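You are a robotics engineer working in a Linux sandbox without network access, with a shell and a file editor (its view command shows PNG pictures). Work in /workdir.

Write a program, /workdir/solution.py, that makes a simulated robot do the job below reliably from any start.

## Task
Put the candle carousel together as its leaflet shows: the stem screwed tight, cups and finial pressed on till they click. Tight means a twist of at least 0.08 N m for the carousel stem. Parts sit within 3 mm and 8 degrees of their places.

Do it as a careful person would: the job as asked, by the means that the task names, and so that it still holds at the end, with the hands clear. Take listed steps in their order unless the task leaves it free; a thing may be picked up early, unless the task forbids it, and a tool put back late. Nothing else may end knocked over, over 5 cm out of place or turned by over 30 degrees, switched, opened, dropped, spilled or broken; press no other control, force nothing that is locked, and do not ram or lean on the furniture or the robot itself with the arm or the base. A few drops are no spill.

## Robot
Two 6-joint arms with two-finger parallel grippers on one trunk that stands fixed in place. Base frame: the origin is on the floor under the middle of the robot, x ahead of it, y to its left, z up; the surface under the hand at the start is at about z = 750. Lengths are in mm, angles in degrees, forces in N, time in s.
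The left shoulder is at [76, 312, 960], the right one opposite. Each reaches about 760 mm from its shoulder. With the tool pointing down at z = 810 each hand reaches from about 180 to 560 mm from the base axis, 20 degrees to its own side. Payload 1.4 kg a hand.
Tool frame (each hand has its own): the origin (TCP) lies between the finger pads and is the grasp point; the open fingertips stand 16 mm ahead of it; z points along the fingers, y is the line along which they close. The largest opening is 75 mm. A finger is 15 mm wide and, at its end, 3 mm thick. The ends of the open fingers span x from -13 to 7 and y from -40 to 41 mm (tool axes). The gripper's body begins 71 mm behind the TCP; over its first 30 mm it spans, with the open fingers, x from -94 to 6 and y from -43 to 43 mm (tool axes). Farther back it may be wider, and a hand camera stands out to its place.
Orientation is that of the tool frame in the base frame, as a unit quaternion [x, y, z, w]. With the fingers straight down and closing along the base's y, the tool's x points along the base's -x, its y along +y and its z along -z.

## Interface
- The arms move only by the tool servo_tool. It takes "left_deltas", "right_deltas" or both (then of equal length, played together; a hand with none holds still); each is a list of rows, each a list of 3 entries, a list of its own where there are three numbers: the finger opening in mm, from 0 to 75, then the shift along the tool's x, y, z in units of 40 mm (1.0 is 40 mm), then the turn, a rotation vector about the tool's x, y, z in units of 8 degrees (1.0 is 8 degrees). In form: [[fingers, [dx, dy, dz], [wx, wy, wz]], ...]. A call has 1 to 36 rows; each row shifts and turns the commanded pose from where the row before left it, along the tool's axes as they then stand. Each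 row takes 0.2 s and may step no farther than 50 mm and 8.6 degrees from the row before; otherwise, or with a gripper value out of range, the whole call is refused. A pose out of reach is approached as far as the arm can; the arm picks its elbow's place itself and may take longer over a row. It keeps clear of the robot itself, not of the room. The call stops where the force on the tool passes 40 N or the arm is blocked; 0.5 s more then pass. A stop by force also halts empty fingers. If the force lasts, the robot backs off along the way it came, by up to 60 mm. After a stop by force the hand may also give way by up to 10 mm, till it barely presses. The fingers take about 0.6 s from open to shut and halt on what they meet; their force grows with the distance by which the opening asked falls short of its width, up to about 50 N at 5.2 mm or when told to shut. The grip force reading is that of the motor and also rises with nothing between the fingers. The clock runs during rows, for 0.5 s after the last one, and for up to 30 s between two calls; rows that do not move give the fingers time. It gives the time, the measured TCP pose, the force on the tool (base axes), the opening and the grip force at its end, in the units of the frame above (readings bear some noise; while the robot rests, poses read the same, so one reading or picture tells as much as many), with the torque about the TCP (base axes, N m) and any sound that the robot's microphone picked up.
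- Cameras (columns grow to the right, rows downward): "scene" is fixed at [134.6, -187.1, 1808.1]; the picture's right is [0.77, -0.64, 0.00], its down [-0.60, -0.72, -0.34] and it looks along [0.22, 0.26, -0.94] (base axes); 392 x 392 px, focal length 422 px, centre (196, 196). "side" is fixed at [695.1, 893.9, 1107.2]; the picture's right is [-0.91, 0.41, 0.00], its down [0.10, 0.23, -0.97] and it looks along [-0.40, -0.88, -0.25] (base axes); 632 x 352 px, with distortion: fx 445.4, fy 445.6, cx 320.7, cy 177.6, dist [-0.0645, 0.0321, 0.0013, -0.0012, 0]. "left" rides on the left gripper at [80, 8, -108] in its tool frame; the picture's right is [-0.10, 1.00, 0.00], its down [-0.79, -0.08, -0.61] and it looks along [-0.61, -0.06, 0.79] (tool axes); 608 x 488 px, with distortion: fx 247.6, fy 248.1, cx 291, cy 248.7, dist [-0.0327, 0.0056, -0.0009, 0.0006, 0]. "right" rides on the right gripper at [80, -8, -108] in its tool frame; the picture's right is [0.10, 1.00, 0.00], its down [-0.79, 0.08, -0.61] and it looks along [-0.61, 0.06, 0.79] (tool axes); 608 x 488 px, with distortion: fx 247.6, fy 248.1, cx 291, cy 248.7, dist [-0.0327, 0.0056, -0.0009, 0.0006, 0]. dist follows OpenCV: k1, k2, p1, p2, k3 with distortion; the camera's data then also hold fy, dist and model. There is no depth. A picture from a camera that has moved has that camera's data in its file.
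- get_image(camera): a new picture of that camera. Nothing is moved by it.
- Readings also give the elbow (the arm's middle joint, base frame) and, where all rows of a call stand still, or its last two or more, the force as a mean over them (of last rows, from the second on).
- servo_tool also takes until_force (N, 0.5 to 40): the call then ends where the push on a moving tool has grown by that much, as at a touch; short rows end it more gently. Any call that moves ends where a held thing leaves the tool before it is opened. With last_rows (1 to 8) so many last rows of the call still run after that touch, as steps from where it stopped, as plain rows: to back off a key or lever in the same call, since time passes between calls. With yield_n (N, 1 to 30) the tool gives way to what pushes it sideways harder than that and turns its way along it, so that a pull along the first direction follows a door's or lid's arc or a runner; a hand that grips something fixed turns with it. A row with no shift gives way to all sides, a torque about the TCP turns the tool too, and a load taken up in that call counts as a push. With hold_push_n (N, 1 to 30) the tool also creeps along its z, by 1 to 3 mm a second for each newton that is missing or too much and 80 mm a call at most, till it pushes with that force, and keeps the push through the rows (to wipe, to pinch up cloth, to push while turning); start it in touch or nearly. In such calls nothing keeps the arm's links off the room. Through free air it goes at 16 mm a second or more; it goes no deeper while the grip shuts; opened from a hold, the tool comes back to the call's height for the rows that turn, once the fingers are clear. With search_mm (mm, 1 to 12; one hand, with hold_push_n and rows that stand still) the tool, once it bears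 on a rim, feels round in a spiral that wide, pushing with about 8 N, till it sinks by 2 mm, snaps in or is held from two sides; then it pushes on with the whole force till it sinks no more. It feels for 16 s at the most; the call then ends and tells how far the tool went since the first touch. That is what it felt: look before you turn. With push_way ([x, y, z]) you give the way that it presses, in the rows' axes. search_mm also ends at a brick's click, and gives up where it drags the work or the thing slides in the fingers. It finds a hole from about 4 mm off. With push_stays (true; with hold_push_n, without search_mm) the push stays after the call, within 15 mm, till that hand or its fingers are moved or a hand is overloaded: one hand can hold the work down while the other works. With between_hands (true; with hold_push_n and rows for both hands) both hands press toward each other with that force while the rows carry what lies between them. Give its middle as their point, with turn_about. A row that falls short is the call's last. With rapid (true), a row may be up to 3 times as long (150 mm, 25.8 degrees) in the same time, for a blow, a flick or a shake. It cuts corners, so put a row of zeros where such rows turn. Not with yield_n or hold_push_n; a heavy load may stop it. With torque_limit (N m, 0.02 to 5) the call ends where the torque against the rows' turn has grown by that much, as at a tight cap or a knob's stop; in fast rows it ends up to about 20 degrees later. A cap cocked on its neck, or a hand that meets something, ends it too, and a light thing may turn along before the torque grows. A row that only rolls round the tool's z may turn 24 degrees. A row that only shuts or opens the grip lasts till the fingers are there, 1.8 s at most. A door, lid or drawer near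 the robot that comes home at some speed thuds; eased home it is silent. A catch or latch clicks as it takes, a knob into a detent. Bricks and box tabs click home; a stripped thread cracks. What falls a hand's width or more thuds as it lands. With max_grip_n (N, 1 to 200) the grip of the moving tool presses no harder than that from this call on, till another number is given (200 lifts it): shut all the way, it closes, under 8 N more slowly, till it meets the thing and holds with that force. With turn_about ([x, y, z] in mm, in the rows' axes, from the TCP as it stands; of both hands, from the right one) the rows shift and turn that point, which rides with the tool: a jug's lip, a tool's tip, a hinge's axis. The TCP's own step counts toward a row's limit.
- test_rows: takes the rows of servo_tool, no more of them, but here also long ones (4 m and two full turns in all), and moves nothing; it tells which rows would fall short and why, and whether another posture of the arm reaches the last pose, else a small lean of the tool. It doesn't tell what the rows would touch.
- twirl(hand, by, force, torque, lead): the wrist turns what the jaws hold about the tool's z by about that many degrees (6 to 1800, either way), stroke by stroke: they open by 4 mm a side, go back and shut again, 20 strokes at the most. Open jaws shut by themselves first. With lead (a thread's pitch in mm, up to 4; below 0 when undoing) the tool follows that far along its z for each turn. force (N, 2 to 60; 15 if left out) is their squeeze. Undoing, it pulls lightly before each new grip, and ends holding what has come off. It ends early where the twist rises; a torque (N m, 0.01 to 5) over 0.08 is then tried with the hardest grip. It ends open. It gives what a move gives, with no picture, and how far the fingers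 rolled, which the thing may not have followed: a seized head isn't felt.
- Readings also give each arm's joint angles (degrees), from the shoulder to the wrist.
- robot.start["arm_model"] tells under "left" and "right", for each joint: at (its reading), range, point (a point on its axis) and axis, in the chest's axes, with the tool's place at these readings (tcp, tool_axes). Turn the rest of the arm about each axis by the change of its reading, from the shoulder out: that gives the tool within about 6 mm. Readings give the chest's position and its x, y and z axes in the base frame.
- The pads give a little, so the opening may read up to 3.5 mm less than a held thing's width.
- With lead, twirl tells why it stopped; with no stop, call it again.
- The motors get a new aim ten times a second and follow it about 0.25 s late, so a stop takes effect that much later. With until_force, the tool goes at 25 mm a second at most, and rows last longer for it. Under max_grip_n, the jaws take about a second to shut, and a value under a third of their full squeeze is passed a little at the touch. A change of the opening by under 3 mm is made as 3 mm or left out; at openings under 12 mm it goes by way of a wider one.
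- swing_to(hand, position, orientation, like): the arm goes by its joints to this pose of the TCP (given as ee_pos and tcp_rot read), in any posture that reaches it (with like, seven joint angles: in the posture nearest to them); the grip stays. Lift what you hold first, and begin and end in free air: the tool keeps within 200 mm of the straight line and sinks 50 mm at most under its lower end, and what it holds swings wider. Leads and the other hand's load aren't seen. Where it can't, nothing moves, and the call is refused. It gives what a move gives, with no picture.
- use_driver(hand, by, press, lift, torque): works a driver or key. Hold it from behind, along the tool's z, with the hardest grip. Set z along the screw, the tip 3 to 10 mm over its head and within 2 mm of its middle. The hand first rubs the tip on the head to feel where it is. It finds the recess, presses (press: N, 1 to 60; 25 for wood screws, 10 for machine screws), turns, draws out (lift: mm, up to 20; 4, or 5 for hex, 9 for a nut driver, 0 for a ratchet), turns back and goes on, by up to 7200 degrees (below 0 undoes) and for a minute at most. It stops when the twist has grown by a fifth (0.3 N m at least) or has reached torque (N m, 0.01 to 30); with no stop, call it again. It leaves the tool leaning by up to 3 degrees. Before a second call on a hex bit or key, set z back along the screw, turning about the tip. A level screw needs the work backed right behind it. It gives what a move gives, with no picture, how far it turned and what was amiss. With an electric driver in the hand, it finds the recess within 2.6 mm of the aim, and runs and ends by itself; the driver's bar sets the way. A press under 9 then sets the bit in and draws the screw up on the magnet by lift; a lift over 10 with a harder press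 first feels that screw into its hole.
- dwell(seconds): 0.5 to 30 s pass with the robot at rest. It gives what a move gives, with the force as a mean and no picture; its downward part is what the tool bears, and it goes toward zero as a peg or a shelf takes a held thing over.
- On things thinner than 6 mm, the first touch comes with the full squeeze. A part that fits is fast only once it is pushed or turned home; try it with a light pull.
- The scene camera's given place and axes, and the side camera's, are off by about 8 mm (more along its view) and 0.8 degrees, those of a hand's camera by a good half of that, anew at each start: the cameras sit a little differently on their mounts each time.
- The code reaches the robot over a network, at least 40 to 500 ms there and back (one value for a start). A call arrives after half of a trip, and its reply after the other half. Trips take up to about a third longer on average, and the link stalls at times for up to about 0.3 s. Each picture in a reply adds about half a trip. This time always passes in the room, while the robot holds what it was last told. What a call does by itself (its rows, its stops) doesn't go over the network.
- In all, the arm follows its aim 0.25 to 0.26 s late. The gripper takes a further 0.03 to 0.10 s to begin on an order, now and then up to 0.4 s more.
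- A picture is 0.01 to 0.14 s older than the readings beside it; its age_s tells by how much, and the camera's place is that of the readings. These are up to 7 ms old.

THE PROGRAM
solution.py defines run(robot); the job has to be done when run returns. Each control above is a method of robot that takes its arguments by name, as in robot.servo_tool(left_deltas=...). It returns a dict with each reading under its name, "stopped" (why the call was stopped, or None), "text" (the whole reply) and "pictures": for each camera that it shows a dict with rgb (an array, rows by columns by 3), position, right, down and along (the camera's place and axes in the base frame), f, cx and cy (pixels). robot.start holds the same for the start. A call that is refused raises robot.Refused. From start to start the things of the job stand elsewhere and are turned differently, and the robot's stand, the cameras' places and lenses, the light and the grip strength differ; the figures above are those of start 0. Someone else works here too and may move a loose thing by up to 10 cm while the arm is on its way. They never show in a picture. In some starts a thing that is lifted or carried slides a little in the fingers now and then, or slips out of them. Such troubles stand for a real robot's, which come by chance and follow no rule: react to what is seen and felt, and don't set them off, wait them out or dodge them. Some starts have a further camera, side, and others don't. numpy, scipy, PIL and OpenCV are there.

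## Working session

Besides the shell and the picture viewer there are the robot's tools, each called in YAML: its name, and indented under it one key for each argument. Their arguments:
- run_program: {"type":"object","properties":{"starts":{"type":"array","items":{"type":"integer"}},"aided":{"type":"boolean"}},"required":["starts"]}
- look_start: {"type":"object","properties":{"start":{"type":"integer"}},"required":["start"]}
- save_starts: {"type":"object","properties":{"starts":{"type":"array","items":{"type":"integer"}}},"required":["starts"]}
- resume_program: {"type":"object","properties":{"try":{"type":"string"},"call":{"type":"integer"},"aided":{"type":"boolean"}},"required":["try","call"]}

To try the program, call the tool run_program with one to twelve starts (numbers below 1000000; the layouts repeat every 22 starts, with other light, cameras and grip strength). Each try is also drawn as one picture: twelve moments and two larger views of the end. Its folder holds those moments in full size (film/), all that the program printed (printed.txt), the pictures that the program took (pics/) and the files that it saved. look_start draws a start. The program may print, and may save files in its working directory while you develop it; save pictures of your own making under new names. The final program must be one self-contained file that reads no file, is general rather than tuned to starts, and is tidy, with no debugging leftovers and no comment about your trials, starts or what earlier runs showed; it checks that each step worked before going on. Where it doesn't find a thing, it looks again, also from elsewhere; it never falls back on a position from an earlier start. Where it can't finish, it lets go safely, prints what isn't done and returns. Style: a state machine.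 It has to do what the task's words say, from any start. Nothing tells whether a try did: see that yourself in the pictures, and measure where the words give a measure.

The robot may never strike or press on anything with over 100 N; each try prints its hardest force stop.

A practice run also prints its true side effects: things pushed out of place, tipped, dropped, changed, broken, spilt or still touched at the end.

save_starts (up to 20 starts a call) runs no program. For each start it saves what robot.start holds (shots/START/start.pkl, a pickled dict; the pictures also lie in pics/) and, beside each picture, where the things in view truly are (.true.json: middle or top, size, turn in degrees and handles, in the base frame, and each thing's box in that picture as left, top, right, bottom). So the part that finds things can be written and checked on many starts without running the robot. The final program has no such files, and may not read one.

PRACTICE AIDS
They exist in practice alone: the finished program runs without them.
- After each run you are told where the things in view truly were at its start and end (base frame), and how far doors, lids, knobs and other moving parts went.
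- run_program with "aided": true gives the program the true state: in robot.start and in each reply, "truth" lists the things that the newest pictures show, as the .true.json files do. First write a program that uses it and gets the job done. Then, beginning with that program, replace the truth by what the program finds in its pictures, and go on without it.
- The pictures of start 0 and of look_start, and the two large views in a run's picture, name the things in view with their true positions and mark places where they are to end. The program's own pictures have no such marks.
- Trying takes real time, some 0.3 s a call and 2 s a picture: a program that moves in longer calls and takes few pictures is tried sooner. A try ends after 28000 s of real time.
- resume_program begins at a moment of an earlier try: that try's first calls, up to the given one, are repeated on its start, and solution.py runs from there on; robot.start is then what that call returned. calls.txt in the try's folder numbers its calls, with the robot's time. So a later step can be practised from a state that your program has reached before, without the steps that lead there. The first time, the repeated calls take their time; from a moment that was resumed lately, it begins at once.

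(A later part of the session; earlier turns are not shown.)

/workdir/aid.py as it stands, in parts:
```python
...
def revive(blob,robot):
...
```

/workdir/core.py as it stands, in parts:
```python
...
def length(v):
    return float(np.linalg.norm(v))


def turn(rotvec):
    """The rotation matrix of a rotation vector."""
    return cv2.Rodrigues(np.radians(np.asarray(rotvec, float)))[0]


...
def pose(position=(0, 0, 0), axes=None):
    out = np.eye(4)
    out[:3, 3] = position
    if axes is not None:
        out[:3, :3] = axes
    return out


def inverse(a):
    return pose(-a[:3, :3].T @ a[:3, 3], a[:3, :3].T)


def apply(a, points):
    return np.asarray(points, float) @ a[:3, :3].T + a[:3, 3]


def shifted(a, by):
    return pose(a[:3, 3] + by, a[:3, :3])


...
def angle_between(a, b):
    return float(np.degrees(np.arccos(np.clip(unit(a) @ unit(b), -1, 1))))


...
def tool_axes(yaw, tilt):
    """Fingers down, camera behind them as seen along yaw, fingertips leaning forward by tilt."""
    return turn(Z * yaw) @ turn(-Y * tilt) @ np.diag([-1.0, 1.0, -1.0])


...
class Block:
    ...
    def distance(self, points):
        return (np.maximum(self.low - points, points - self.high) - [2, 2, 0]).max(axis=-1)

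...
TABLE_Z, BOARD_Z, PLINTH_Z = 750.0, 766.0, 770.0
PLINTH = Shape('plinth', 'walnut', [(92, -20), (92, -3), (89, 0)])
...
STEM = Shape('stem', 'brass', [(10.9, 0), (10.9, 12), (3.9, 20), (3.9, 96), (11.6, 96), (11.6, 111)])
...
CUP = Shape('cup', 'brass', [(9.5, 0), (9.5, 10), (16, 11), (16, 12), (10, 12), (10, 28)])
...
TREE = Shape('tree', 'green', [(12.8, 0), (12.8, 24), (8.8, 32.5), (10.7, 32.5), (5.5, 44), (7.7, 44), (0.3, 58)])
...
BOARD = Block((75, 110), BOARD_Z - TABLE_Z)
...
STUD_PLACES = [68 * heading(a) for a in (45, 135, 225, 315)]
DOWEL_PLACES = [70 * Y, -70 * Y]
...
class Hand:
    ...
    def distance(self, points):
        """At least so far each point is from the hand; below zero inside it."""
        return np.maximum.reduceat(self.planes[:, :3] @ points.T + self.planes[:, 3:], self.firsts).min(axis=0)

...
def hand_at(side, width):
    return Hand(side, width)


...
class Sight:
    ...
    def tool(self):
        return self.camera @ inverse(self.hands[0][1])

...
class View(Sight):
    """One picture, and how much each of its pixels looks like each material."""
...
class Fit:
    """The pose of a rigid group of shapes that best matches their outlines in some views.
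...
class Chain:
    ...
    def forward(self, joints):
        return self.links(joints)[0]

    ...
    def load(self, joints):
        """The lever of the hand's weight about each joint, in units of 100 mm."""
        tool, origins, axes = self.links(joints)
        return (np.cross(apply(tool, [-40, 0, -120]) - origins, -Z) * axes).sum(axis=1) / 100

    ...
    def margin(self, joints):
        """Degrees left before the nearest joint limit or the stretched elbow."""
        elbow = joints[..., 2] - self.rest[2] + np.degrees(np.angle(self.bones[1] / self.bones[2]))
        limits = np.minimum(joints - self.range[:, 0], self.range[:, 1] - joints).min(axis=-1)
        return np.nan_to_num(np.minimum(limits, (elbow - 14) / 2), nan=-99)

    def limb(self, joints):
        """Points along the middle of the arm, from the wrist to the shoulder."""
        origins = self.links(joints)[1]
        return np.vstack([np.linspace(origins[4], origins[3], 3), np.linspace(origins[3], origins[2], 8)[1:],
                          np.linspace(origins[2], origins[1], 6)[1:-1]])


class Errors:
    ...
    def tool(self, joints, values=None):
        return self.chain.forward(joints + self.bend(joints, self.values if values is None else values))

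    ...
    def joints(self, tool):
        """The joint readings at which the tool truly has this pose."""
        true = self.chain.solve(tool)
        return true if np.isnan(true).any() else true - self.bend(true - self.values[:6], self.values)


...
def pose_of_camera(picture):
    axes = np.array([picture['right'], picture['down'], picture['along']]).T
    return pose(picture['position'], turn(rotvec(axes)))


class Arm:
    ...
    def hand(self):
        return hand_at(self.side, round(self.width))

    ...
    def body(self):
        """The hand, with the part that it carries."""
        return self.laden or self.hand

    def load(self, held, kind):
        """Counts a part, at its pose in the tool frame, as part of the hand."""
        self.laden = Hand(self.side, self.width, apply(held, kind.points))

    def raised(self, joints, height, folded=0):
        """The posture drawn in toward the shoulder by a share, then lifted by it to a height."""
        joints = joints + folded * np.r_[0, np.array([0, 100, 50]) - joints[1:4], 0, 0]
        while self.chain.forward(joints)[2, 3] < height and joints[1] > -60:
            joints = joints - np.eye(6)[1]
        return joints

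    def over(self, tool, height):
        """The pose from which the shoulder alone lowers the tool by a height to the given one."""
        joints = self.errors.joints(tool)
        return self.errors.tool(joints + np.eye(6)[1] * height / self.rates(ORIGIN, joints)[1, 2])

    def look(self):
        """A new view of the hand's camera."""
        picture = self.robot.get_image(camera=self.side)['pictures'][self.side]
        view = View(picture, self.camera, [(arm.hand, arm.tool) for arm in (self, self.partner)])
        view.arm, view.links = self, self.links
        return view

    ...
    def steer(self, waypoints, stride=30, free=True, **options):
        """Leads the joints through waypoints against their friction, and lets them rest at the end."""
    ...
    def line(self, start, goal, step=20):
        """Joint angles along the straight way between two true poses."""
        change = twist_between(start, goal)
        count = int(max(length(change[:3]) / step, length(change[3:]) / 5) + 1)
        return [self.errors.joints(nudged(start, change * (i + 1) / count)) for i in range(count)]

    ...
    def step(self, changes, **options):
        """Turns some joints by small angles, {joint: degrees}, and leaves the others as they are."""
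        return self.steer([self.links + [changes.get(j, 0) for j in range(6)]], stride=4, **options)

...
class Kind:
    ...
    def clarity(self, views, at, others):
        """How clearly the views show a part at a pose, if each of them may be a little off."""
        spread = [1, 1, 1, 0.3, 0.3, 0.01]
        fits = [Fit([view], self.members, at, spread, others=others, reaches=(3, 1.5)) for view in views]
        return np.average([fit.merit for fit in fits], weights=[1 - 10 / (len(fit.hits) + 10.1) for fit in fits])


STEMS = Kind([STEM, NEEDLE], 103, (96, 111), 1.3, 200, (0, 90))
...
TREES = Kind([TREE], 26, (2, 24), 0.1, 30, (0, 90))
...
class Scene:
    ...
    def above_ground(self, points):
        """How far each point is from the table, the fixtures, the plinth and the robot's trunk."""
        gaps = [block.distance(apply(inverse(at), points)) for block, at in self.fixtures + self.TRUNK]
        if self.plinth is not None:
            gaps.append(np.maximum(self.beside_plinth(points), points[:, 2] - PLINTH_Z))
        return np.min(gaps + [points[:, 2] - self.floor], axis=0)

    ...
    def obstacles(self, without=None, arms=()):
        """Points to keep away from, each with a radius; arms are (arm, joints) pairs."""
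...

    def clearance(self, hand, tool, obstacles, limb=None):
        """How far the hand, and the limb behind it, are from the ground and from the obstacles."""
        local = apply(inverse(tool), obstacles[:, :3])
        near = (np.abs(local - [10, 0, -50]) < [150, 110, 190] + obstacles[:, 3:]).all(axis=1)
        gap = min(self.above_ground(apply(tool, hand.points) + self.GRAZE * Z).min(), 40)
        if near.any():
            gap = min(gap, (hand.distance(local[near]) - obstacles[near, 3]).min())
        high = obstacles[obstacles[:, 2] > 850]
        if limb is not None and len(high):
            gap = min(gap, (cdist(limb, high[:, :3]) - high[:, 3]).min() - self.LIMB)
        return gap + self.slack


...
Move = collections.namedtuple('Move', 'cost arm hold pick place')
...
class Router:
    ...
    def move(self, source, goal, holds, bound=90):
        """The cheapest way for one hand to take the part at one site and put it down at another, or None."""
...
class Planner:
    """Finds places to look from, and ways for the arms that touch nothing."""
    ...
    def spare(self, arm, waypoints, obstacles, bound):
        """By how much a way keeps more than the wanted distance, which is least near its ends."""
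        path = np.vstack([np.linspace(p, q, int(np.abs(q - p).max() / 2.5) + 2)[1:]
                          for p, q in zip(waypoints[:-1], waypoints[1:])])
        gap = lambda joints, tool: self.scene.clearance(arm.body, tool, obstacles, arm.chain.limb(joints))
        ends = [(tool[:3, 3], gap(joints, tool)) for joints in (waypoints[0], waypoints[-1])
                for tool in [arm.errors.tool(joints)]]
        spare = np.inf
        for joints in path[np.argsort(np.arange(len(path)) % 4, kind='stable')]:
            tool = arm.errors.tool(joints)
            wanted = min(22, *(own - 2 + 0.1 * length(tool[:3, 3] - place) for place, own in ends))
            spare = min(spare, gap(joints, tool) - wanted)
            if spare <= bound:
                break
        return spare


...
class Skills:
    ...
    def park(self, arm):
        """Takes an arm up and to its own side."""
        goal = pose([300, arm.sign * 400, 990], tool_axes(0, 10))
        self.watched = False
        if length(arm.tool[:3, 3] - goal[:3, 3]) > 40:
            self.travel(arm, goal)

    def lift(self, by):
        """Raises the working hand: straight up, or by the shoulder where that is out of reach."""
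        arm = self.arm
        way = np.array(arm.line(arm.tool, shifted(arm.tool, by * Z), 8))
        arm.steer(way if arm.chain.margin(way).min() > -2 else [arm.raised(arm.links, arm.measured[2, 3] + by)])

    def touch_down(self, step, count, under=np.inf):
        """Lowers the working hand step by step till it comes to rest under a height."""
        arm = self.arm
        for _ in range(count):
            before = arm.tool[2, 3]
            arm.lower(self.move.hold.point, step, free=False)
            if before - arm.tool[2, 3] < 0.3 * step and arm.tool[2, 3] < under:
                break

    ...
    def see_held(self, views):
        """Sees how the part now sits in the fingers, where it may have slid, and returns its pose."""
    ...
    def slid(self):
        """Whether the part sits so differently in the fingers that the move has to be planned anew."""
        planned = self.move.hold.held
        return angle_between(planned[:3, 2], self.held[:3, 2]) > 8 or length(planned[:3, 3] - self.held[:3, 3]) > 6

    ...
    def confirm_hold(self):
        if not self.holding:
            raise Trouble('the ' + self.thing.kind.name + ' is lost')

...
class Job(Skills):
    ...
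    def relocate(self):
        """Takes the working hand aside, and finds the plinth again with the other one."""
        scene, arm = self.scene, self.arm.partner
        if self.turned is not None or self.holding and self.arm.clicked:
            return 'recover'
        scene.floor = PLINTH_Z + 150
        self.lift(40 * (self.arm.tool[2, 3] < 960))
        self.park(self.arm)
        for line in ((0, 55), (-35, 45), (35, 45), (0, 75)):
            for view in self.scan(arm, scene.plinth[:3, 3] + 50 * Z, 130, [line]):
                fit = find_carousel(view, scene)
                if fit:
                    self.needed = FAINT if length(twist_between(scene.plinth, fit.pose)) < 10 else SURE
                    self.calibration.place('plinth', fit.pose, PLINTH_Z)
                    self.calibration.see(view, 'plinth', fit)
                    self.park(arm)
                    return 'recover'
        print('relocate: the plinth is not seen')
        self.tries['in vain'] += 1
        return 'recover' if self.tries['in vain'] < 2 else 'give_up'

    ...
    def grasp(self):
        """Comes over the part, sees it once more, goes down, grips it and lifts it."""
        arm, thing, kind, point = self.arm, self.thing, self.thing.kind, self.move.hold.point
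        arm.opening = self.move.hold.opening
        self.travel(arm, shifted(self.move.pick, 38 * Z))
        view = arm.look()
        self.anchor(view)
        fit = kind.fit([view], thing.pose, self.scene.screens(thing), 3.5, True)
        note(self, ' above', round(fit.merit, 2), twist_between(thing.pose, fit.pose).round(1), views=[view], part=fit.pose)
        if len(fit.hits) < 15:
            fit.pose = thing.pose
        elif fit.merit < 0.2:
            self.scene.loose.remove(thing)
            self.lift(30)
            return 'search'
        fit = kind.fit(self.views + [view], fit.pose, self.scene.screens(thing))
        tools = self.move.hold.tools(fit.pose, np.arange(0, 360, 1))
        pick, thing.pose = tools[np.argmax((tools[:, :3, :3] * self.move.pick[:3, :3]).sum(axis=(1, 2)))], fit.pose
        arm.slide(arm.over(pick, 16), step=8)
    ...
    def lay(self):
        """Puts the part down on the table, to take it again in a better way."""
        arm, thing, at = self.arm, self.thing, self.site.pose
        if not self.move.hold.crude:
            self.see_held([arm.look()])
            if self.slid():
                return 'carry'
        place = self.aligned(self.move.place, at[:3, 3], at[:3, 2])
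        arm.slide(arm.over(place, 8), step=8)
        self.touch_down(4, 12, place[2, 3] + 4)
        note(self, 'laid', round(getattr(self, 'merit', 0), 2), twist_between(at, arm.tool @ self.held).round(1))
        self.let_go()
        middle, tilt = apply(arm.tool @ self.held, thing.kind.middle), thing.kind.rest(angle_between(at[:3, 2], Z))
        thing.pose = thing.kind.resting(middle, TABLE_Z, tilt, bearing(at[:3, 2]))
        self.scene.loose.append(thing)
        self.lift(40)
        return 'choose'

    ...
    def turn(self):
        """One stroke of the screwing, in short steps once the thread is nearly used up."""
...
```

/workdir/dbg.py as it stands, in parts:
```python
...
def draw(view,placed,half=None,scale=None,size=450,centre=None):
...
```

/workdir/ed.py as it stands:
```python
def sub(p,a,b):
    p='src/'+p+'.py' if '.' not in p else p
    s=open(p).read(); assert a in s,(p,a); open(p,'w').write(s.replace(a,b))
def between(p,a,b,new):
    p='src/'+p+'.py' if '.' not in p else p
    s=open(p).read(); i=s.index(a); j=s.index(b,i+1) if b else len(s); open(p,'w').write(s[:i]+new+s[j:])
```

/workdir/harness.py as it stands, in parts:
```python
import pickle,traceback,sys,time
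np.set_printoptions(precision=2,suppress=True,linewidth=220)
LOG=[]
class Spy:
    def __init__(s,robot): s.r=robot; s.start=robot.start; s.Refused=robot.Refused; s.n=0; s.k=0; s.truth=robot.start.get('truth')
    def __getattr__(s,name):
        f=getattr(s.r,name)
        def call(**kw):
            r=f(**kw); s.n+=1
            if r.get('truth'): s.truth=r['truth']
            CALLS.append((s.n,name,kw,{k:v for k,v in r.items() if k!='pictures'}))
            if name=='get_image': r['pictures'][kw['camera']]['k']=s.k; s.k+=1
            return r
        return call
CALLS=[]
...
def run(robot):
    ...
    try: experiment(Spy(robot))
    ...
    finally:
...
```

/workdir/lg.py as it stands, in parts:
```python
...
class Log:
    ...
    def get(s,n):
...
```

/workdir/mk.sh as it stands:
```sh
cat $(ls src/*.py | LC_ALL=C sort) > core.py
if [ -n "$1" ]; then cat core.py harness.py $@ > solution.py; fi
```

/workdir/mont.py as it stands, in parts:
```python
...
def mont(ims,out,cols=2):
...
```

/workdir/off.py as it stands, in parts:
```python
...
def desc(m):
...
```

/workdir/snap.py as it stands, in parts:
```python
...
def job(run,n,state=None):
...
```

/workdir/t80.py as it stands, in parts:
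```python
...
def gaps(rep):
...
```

```bash
cd /workdir; export OMP_NUM_THREADS=1; cp core.py core_v2.py; python - <<'E'
from ed import *
between('f_scene','    def clearance(self, hand',None,'''    def gaps(self, hand, tool, obstacles, limb=None):
        """How far the hand is from the ground, and how far it and the limb behind it are from the obstacles."""
        local, gap = apply(inverse(tool), obstacles[:, :3]), 40
        near = (np.abs(local - [10, 0, -50]) < [150, 110, 190] + obstacles[:, 3:]).all(axis=1)
        if near.any():
            gap = min(gap, (hand.distance(local[near]) - obstacles[near, 3]).min())
        high = obstacles[obstacles[:, 2] > 850]
        if limb is not None and len(high):
            gap = min(gap, (cdist(limb, high[:, :3]) - high[:, 3]).min() - self.LIMB)
        return np.array([self.above_ground(apply(tool, hand.points) + self.GRAZE * Z).min(), gap]) + self.slack

    def clearance(self, hand, tool, obstacles, limb=None):
        return self.gaps(hand, tool, obstacles, limb).min()
''')
sub('g_plan','''        gap = lambda joints, tool: self.scene.clearance(arm.body, tool, obstacles, arm.chain.limb(joints))
        ends = [(tool[:3, 3], gap(joints, tool))''','''        gaps = lambda joints, tool: self.scene.gaps(arm.body, tool, obstacles, arm.chain.limb(joints))
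        ends = [(tool[:3, 3], gaps(joints, tool))''')
sub('g_plan','''            wanted = min(22, *(own - 2 + 0.1 * length(tool[:3, 3] - place) for place, own in ends))
            spare = min(spare, gap(joints, tool) - wanted)
''','''            wanted = np.minimum(*(own - 2 + 0.1 * length(tool[:3, 3] - place) for place, own in ends)).clip(max=22)
            spare = min(spare, *(gaps(joints, tool) - wanted))
''')
sub('g_plan','By how much a way keeps more than the wanted distance, which is least near its ends.','By how much a way keeps more than the wanted distances, which are least near its ends.')
between('h_job','    def lift(self, by):','    def touch_down','''    def lift(self, by, more=0):
        """Raises the working hand straight up, by more if it can; by the shoulder if it is out of reach."""
        arm = self.arm
        for rise in np.arange(more, -1, -30) + by:
            way = np.array(arm.line(arm.tool, shifted(arm.tool, rise * Z), 8))
            if arm.chain.margin(way).min() > -2:
                return arm.steer(way)
        return arm.steer([arm.raised(arm.links, arm.measured[2, 3] + by)])

''')
sub('h_job','''        self.lift(40 * (self.arm.tool[2, 3] < 960))
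        self.park(self.arm)
''','''        if self.arm.tool[2, 3] < 960:
            self.lift(40, 90)
        self.park(self.arm)
''')
sub('h_job','''            self.see_held([arm.look()])
            if self.slid():
''','''            view = arm.look()
            with contextlib.suppress(Trouble):
                self.see_held([view])
            self.confirm_hold()
            if self.slid():
''')
E
sh mk.sh; cat > t86.py <<'E'
from snap import *
import sys,core_v2
def old_spare(self, arm, waypoints, obstacles, bound):
    return core_v2.Planner.spare(self,arm,waypoints,obstacles,bound)
rows=[]; cmp=[]
for run in sorted(glob.glob('runs/040_*')):
    L=Log(run[5:])
    for e in L.snaps:
        if e.get('state') not in('watch','carry'): continue
        class R: pass
        J=revive(e['job'],R); arm=J.arm; S=J.scene
        obst=S.obstacles()
        def things(j):
            return (arm.body.distance(apply(inverse(arm.errors.tool(j)),obst[:-1,:3]))-0.5).min()
        def least(way):
            if way is None: return np.nan
            w=[arm.links]+list(way); return min(things(j) for p,q in zip(w[:-1],w[1:]) for j in np.linspace(p,q,20))
        if e['state']=='carry':
            goal=arm.over(shifted(J.move.place,J.step.entry*J.site.aimed*Z),16)
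            arm.partner.links=arm.partner.errors.joints(pose([300,arm.partner.sign*400,990],tool_axes(0,10)))
            new=J.planner.way(arm,goal); J.planner.spare=lambda *a:old_spare(J.planner,*a); old=J.planner.way(arm,goal)
            same=(new is None)==(old is None) and (new is None or len(new)==len(old) and np.allclose(new,old))
            cmp.append(same)
            if not same: print('carry',run[9:],e['n'],J.step.kind.name,'old',old and len(old),round(least(old),1),'new',new and len(new),round(least(new),1))
            continue
        if J.step.kind is STEMS: continue
        arm.links=arm.errors.joints(shifted(J.move.place,J.step.entry*Z))
        arm.measured=arm.chain.forward(arm.links); got=[]
        arm.steer=lambda w:got.extend(w)
        J.lift(40,90); z0=arm.tool[2,3]; up=things(got[len(got)//2]); arm.links=got[-1]
        S.floor=PLINTH_Z+150
        way=J.planner.way(arm,pose([300,arm.sign*400,990],tool_axes(0,10)))
        g=least(way); rows.append((up,g,arm.tool[2,3]-z0))
        if not g>8: print('relocate',run[9:],J.step.kind.name,arm.side,np.round(rows[-1],1),way and len(way))
r=np.array(rows); print(len(r),'min',np.nanmin(r,axis=0),'none',np.isnan(r[:,1]).sum(),'carry same',sum(cmp),len(cmp))
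E
python t86.py
```

```text
153 min [ 6.16 14.08 39.98] none 0 carry same 181 181
```

```bash
cd /workdir; export OMP_NUM_THREADS=1; cat > t87.py <<'E'
from snap import *
import json
def view(p):
    j=json.load(open(p[:-4]+'.json')); j['rgb']=cv2.imread(p)[...,::-1]; return j
J,L=job('042_start126',795,'choose'); mount=J.arms[0].errors.mount
# the held tree in the dark pictures
for n in (619,644,649):
    p=view('runs/050_start139/pics/%d_left.png'%n); cam=pose_of_camera(p); tool=cam@inverse(mount)
    v=View(p,cam,[(hand_at('left',24),tool)]); best=[]
    for h in TREES.holds:
        if abs(h.point[2]-10)<1 and h.held[2,2]>-0.6:
            at=tool@h.held
            f=Fit([v],TREES.members,at,[2.5,1,2.5,2,2,0.01]); best.append((TREES.clarity([v],f.pose,[]),f.match,f.colour,len(f.hits),desc(Move(0,J.arms[0],h,tool,tool))))
    print(n,sorted(best)[-2:])
print(p['rgb'][225:232,280],p['rgb'][212,280],p['rgb'][200,280],p['rgb'][250,250])
# where the plinth was in start 134, against the candle board
for n in (633,635):
    p=view('runs/050_start134/pics/%d_left.png'%n); cam=pose_of_camera(p); v=View(p,cam,[(hand_at('left',75 if n==633 else 24),cam@inverse(mount))])
    b=Fit([v],[(BOARD,pose())],pose([467,295,BOARD_Z],turn(Z*0)),[15,15,10,3,3,4],reaches=(25,15,10,6,4,3,2),search=False)
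    v.camera=pose([467,295,BOARD_Z])@inverse(b.pose)@cam
    ims=[draw(v,[(s,pose([x,y,PLINTH_Z],turn(Z*yaw))@l) for s,l in [(PLINTH,pose()),(STEM,pose())]+[(CUP,pose(q)) for q in STUD_PLACES]+[(TREE,pose(q)) for q in DOWEL_PLACES]]+[(BOARD,pose([467,295,BOARD_Z]))],half=244,centre=np.array([244,244]),size=488) for x,y,yaw in ((483,51,-94),(529,75,-59))]
    print(n,b.match); globals()['i%d'%n]=ims
mont(i633+i635,'v1.png',2)
E
python t87.py
```

```text
619 [(np.float64(0.09821674679264876), 0.03225806451612903, np.float64(0.07767878259931292), 93, 'l c0 l-59 a10 179/11>179/11'), (np.float64(0.13032907652099748), 0.041666666666666664, np.float64(0.15746559217138198), 48, 'l c0 l-150 a10 179/11>179/11')]
644 [(np.float64(0.07694202916234986), 0.022727272727272728, np.float64(0.10821960590503833), 88, 'l c0 l-150 a10 -176/11>-176/11'), (np.float64(0.10543483628956643), 0.12643678160919541, np.float64(0.13033649024613406), 87, 'l c0 l-59 a10 -176/11>-176/11')]
649 [(np.float64(0.10321267007970486), 0.10227272727272728, np.float64(0.1363596425992306), 88, 'l c0 l-59 a10 -174/11>-174/11'), (np.float64(0.12485734973375354), 0.07547169811320754, np.float64(0.16031638136855117), 53, 'l c0 l-150 a10 -174/11>-174/11')]
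[[35 60 37]
 [34 60 36]
 [35 61 37]
 [33 60 36]
 [33 60 35]
 [33 59 35]
 [33 59 35]] [27 31 17] [87 60 45] [26 23 22]
633 0.9130434782608695
635 0.6621621621621622
```

View /workdir/v1.png

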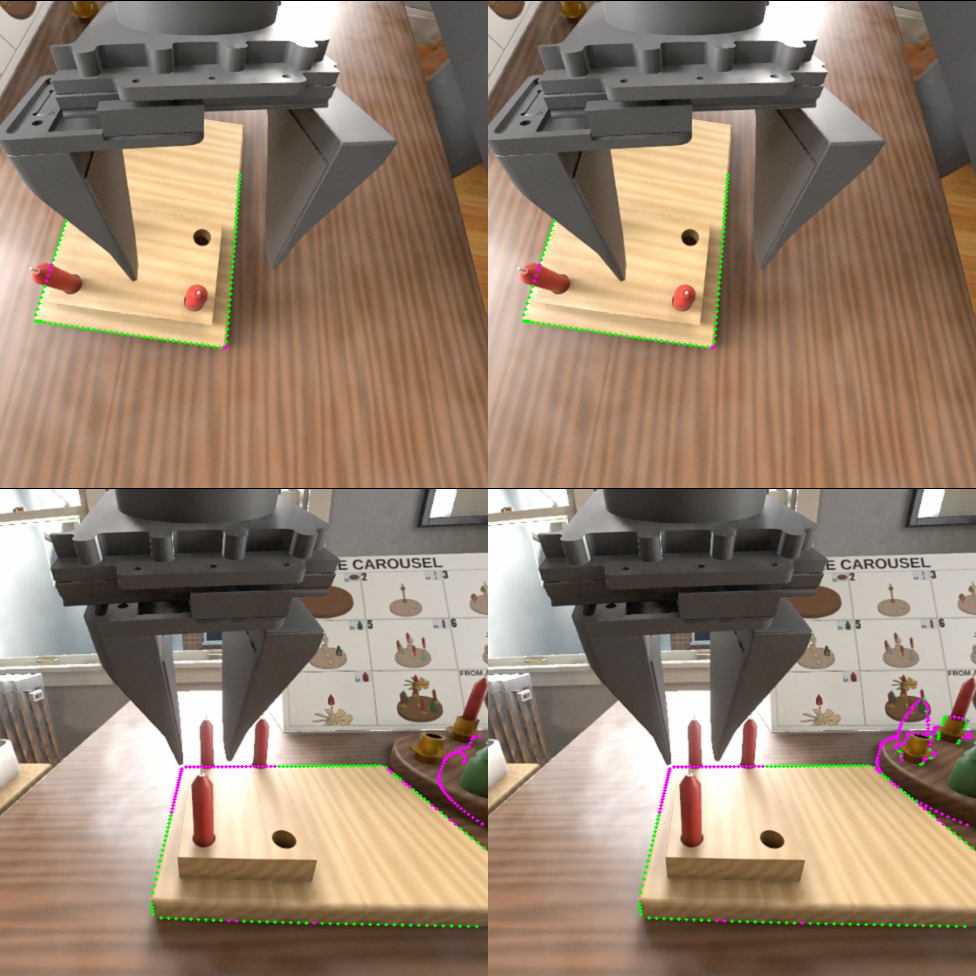

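```bash
cd /workdir; export OMP_NUM_THREADS=1; cat > solution.py <<'E'
def run(robot):
    print({k: v for k, v in robot.start.items() if k.endswith(('ee_pos', 'wrist_force'))})
E
cat > t88.py <<'E'
from snap import *
import json
def view(p):
    j=json.load(open(p[:-4]+'.json')); j['rgb']=cv2.imread(p)[...,::-1]; return j
J,L=job('042_start126',795,'choose'); mount=J.arms[0].errors.mount
p=view('runs/050_start139/pics/619_left.png'); cam=pose_of_camera(p); tool=cam@inverse(mount)
v=View(p,cam,[(hand_at('left',24),tool)]); best=[]
for lean in range(-130,-39,10):
  for ahead in (2,10,16):
    axes=tool_axes(0,lean).T; held=pose(np.array([-1.,0,ahead])-axes[:,2]*13,axes); at=tool@held
    f=Fit([v],TREES.members,at,[4,4,4,5,5,0.01]); h=inverse(tool)@f.pose
    best.append((TREES.clarity([v],f.pose,[]),f.match,f.colour,len(f.hits),lean,h[:3,3].round(1),round(angle_between(h[:3,2],-Z)),round(angle_between(f.pose[:3,2],Z)),f.pose))
best.sort(key=lambda b:-b[0])
for b in best[:5]: print(b[:-1])
mont([draw(v,[(TREE,b[-1])],half=70,centre=np.array([283,250]),size=420) for b in best[:3]],'v1.png',3)
E
python t88.py
```

```text
(np.float64(0.2389201713330818), 0.2222222222222222, np.float64(0.24391753456809304), 90, -60, array([-13.4,  -4.7,   5.4]), 57, 45)
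(np.float64(0.2290523624420166), 0.14583333333333334, np.float64(0.2568405342102051), 96, -50, array([-7. , -4.3, 12.3]), 52, 40)
(np.float64(0.19988848435941503), 0.208955223880597, np.float64(0.18374656962457103), 67, -60, array([-15.1,  -4.5,  13.1]), 55, 43)
(np.float64(0.19717535052383156), 0.17333333333333334, np.float64(0.2587110017475329), 75, -50, array([-12. ,  -4.4,  16.9]), 47, 35)
(np.float64(0.19197893460591636), 0.20408163265306123, np.float64(0.19357215563456218), 98, -70, array([-11.1,  -4.7,   6.7]), 69, 57)
```

View /workdir/v1.png

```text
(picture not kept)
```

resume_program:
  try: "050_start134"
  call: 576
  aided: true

```text
start 134: the program ran to its end; ended at 1280 s after 0 calls; force stops 0; side effects: none; picture: runs/051_start134/film.png
truly, at the start (base frame, mm): carousel plinth middle [484.0, 50.0, 766.0], turned -90.0 degrees; carousel candle middle [422.0, 325.0, 798.0], turned 90.0 degrees; carousel candle middle [512.0, 325.0, 798.0], turned 90.0 degrees; carousel candle middle [422.0, 375.0, 798.0], turned 90.0 degrees; carousel candle middle [512.0, 375.0, 798.0], turned 90.0 degrees; wooden fir tree middle [507.0, -275.0, 795.0], turned -90.0 degrees; wooden fir tree middle [427.0, -225.0, 795.0], turned -90.0 degrees; vane wheel middle [467.0, -145.0, 776.0], turned -90.0 degrees; candle cup middle [429.0, 161.0, 765.0], turned 57.0 degrees; candle cup middle [492.0, 191.0, 780.0], turned 171.0 degrees; candle cup middle [427.0, 270.0, 780.0], turned 90.0 degrees; candle cup middle [507.0, 270.0, 780.0], turned 90.0 degrees; carousel stem middle [427.0, -275.0, 836.0], turned -90.0 degrees; finial middle [371.0, -253.0, 758.0], turned 169.0 degrees; trimmings board middle [467.0, -195.0, 762.0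], turned -180.0 degrees; candle board middle [467.0, 295.0, 767.0], turned 0.0 degrees
truly, at the end (base frame, mm): carousel plinth middle [483.0, 51.0, 766.0], turned -91.0 degrees; carousel candle middle [530.0, 1.0, 815.0], turned 30.0 degrees; carousel candle middle [512.0, 325.0, 798.0], turned 90.0 degrees; carousel candle middle [422.0, 375.0, 798.0], turned 90.0 degrees; carousel candle middle [512.0, 375.0, 798.0], turned 90.0 degrees; wooden fir tree middle [482.0, -20.0, 799.0], turned -30.0 degrees; wooden fir tree middle [485.0, 120.0, 799.0], turned -80.0 degrees; vane wheel middle [467.0, -145.0, 776.0], turned -90.0 degrees; candle cup middle [436.0, 99.0, 784.0], turned 118.0 degrees; candle cup middle [530.0, 2.0, 784.0], turned -179.0 degrees; candle cup middle [532.0, 98.0, 784.0], turned -99.0 degrees; candle cup middle [434.0, 3.0, 784.0], turned -81.0 degrees; carousel stem middle [483.0, 51.0, 841.0], turned 1.0 degrees; finial middle [371.0, -253.0, 758.0], turned 169.0 degrees; candle carousel leaflet middle [760.0, 50.0, 883.0], turned -90.0 degrees; trimmings board middle [467.0, -195.0, 762.0], turned -180.0 degrees
{'left_ee_pos': [528.2, -5.9, 872.9], 'left_wrist_force': [3.3, -1.4, 0.2], 'right_ee_pos': [290.9, -406.4, 989.6], 'right_wrist_force': [-0.3, 0.5, 0.7]}
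```

```bash
cd /workdir; cp final_v2.py solution.py
```

```text
(no output)
```

```bash
cd /workdir; md5sum solution.py final_v2.py final.py; ls; wc -l src/*.py
```

```text
df8b0ecc3514d6afff4d86f548a43bfc  solution.py
df8b0ecc3514d6afff4d86f548a43bfc  final_v2.py
df8b0ecc3514d6afff4d86f548a43bfc  final.py
aid.py
calls.py
cl.py
core.py
core_v2.py
dbg.py
det0.pkl
det1.pkl
det10.pkl
det11.pkl
det12.pkl
det13.pkl
det14.pkl
det15.pkl
det16.pkl
det17.pkl
det18.pkl
det19.pkl
det2.pkl
det20.pkl
det21.pkl
det3.pkl
det4.pkl
det5.pkl
det6.pkl
det7.pkl
det8.pkl
det9.pkl
dr.sh
drift.py
e1.py
e2.py
e3.py
ed.py
fin.py
final.py
final_v1.py
final_v2.py
fits.pkl
fl.sh
g0.pkl
g0.txt
g1.pkl
g1.txt
gauges.pkl
h_job_old.txt
harness.py
jlog.py
lg.py
lib0.py
mk.sh
mkres.py
mont.py
obs.pkl
off.py
pics
pm.py
runs
shapefit.py
shots
sm.sh
snap.py
solution.py
src
src_040
st.py
start0
sv.py
t1.py
t10.py
t11.py
t12.py
t13.py
t14.py
t15.py
t16.py
t17.py
t18.py
t19.py
t2.py
t20.py
t21.py
t22.py
t23.py
t24.py
t25.py
t25a.txt
t25b.txt
t3.py
t30.py
t31.py
t4.py
t40.py
t41.py
t42.py
t43.py
t44.py
t45.py
t46.py
t47.py
t47a.txt
t47b.txt
t48.py
t49.py
t5.py
t50.py
t51.py
t52.py
t53.py
t54.py
t55.py
t56.py
t57.py
t6.py
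t60.py
t61.py
t62.py
t63.py
t64.py
t65.py
t66.py
t7.py
t70.py
t71.py
t72.py
t73.py
t74.py
t75.py
t76.py
t77.py
t78.py
t79.py
t8.py
t80.py
t81.py
t82.py
t83.py
t84.py
t85.py
t86.py
t87.py
t88.py
t9.py
t9b.py
tab.py
tr.py
v1.png
v2.png
vis0.py
x1.py
x10.py
x11.py
x12.py
x13.py
x14.py
x15.py
x16.py
x17.py
x2.py
x3.py
x4.py
x5.py
x6.py
x7.py
x8.py
x9.py
xlib.py
xr.py
   106 src/a_geom.py
   246 src/b_shapes.py
   246 src/c_vision.py
   367 src/d_arm.py
    60 src/e_calib.py
   244 src/f_scene.py
   145 src/fz_find.py
   208 src/g_plan.py
   786 src/h_job.py
  2408 total
```

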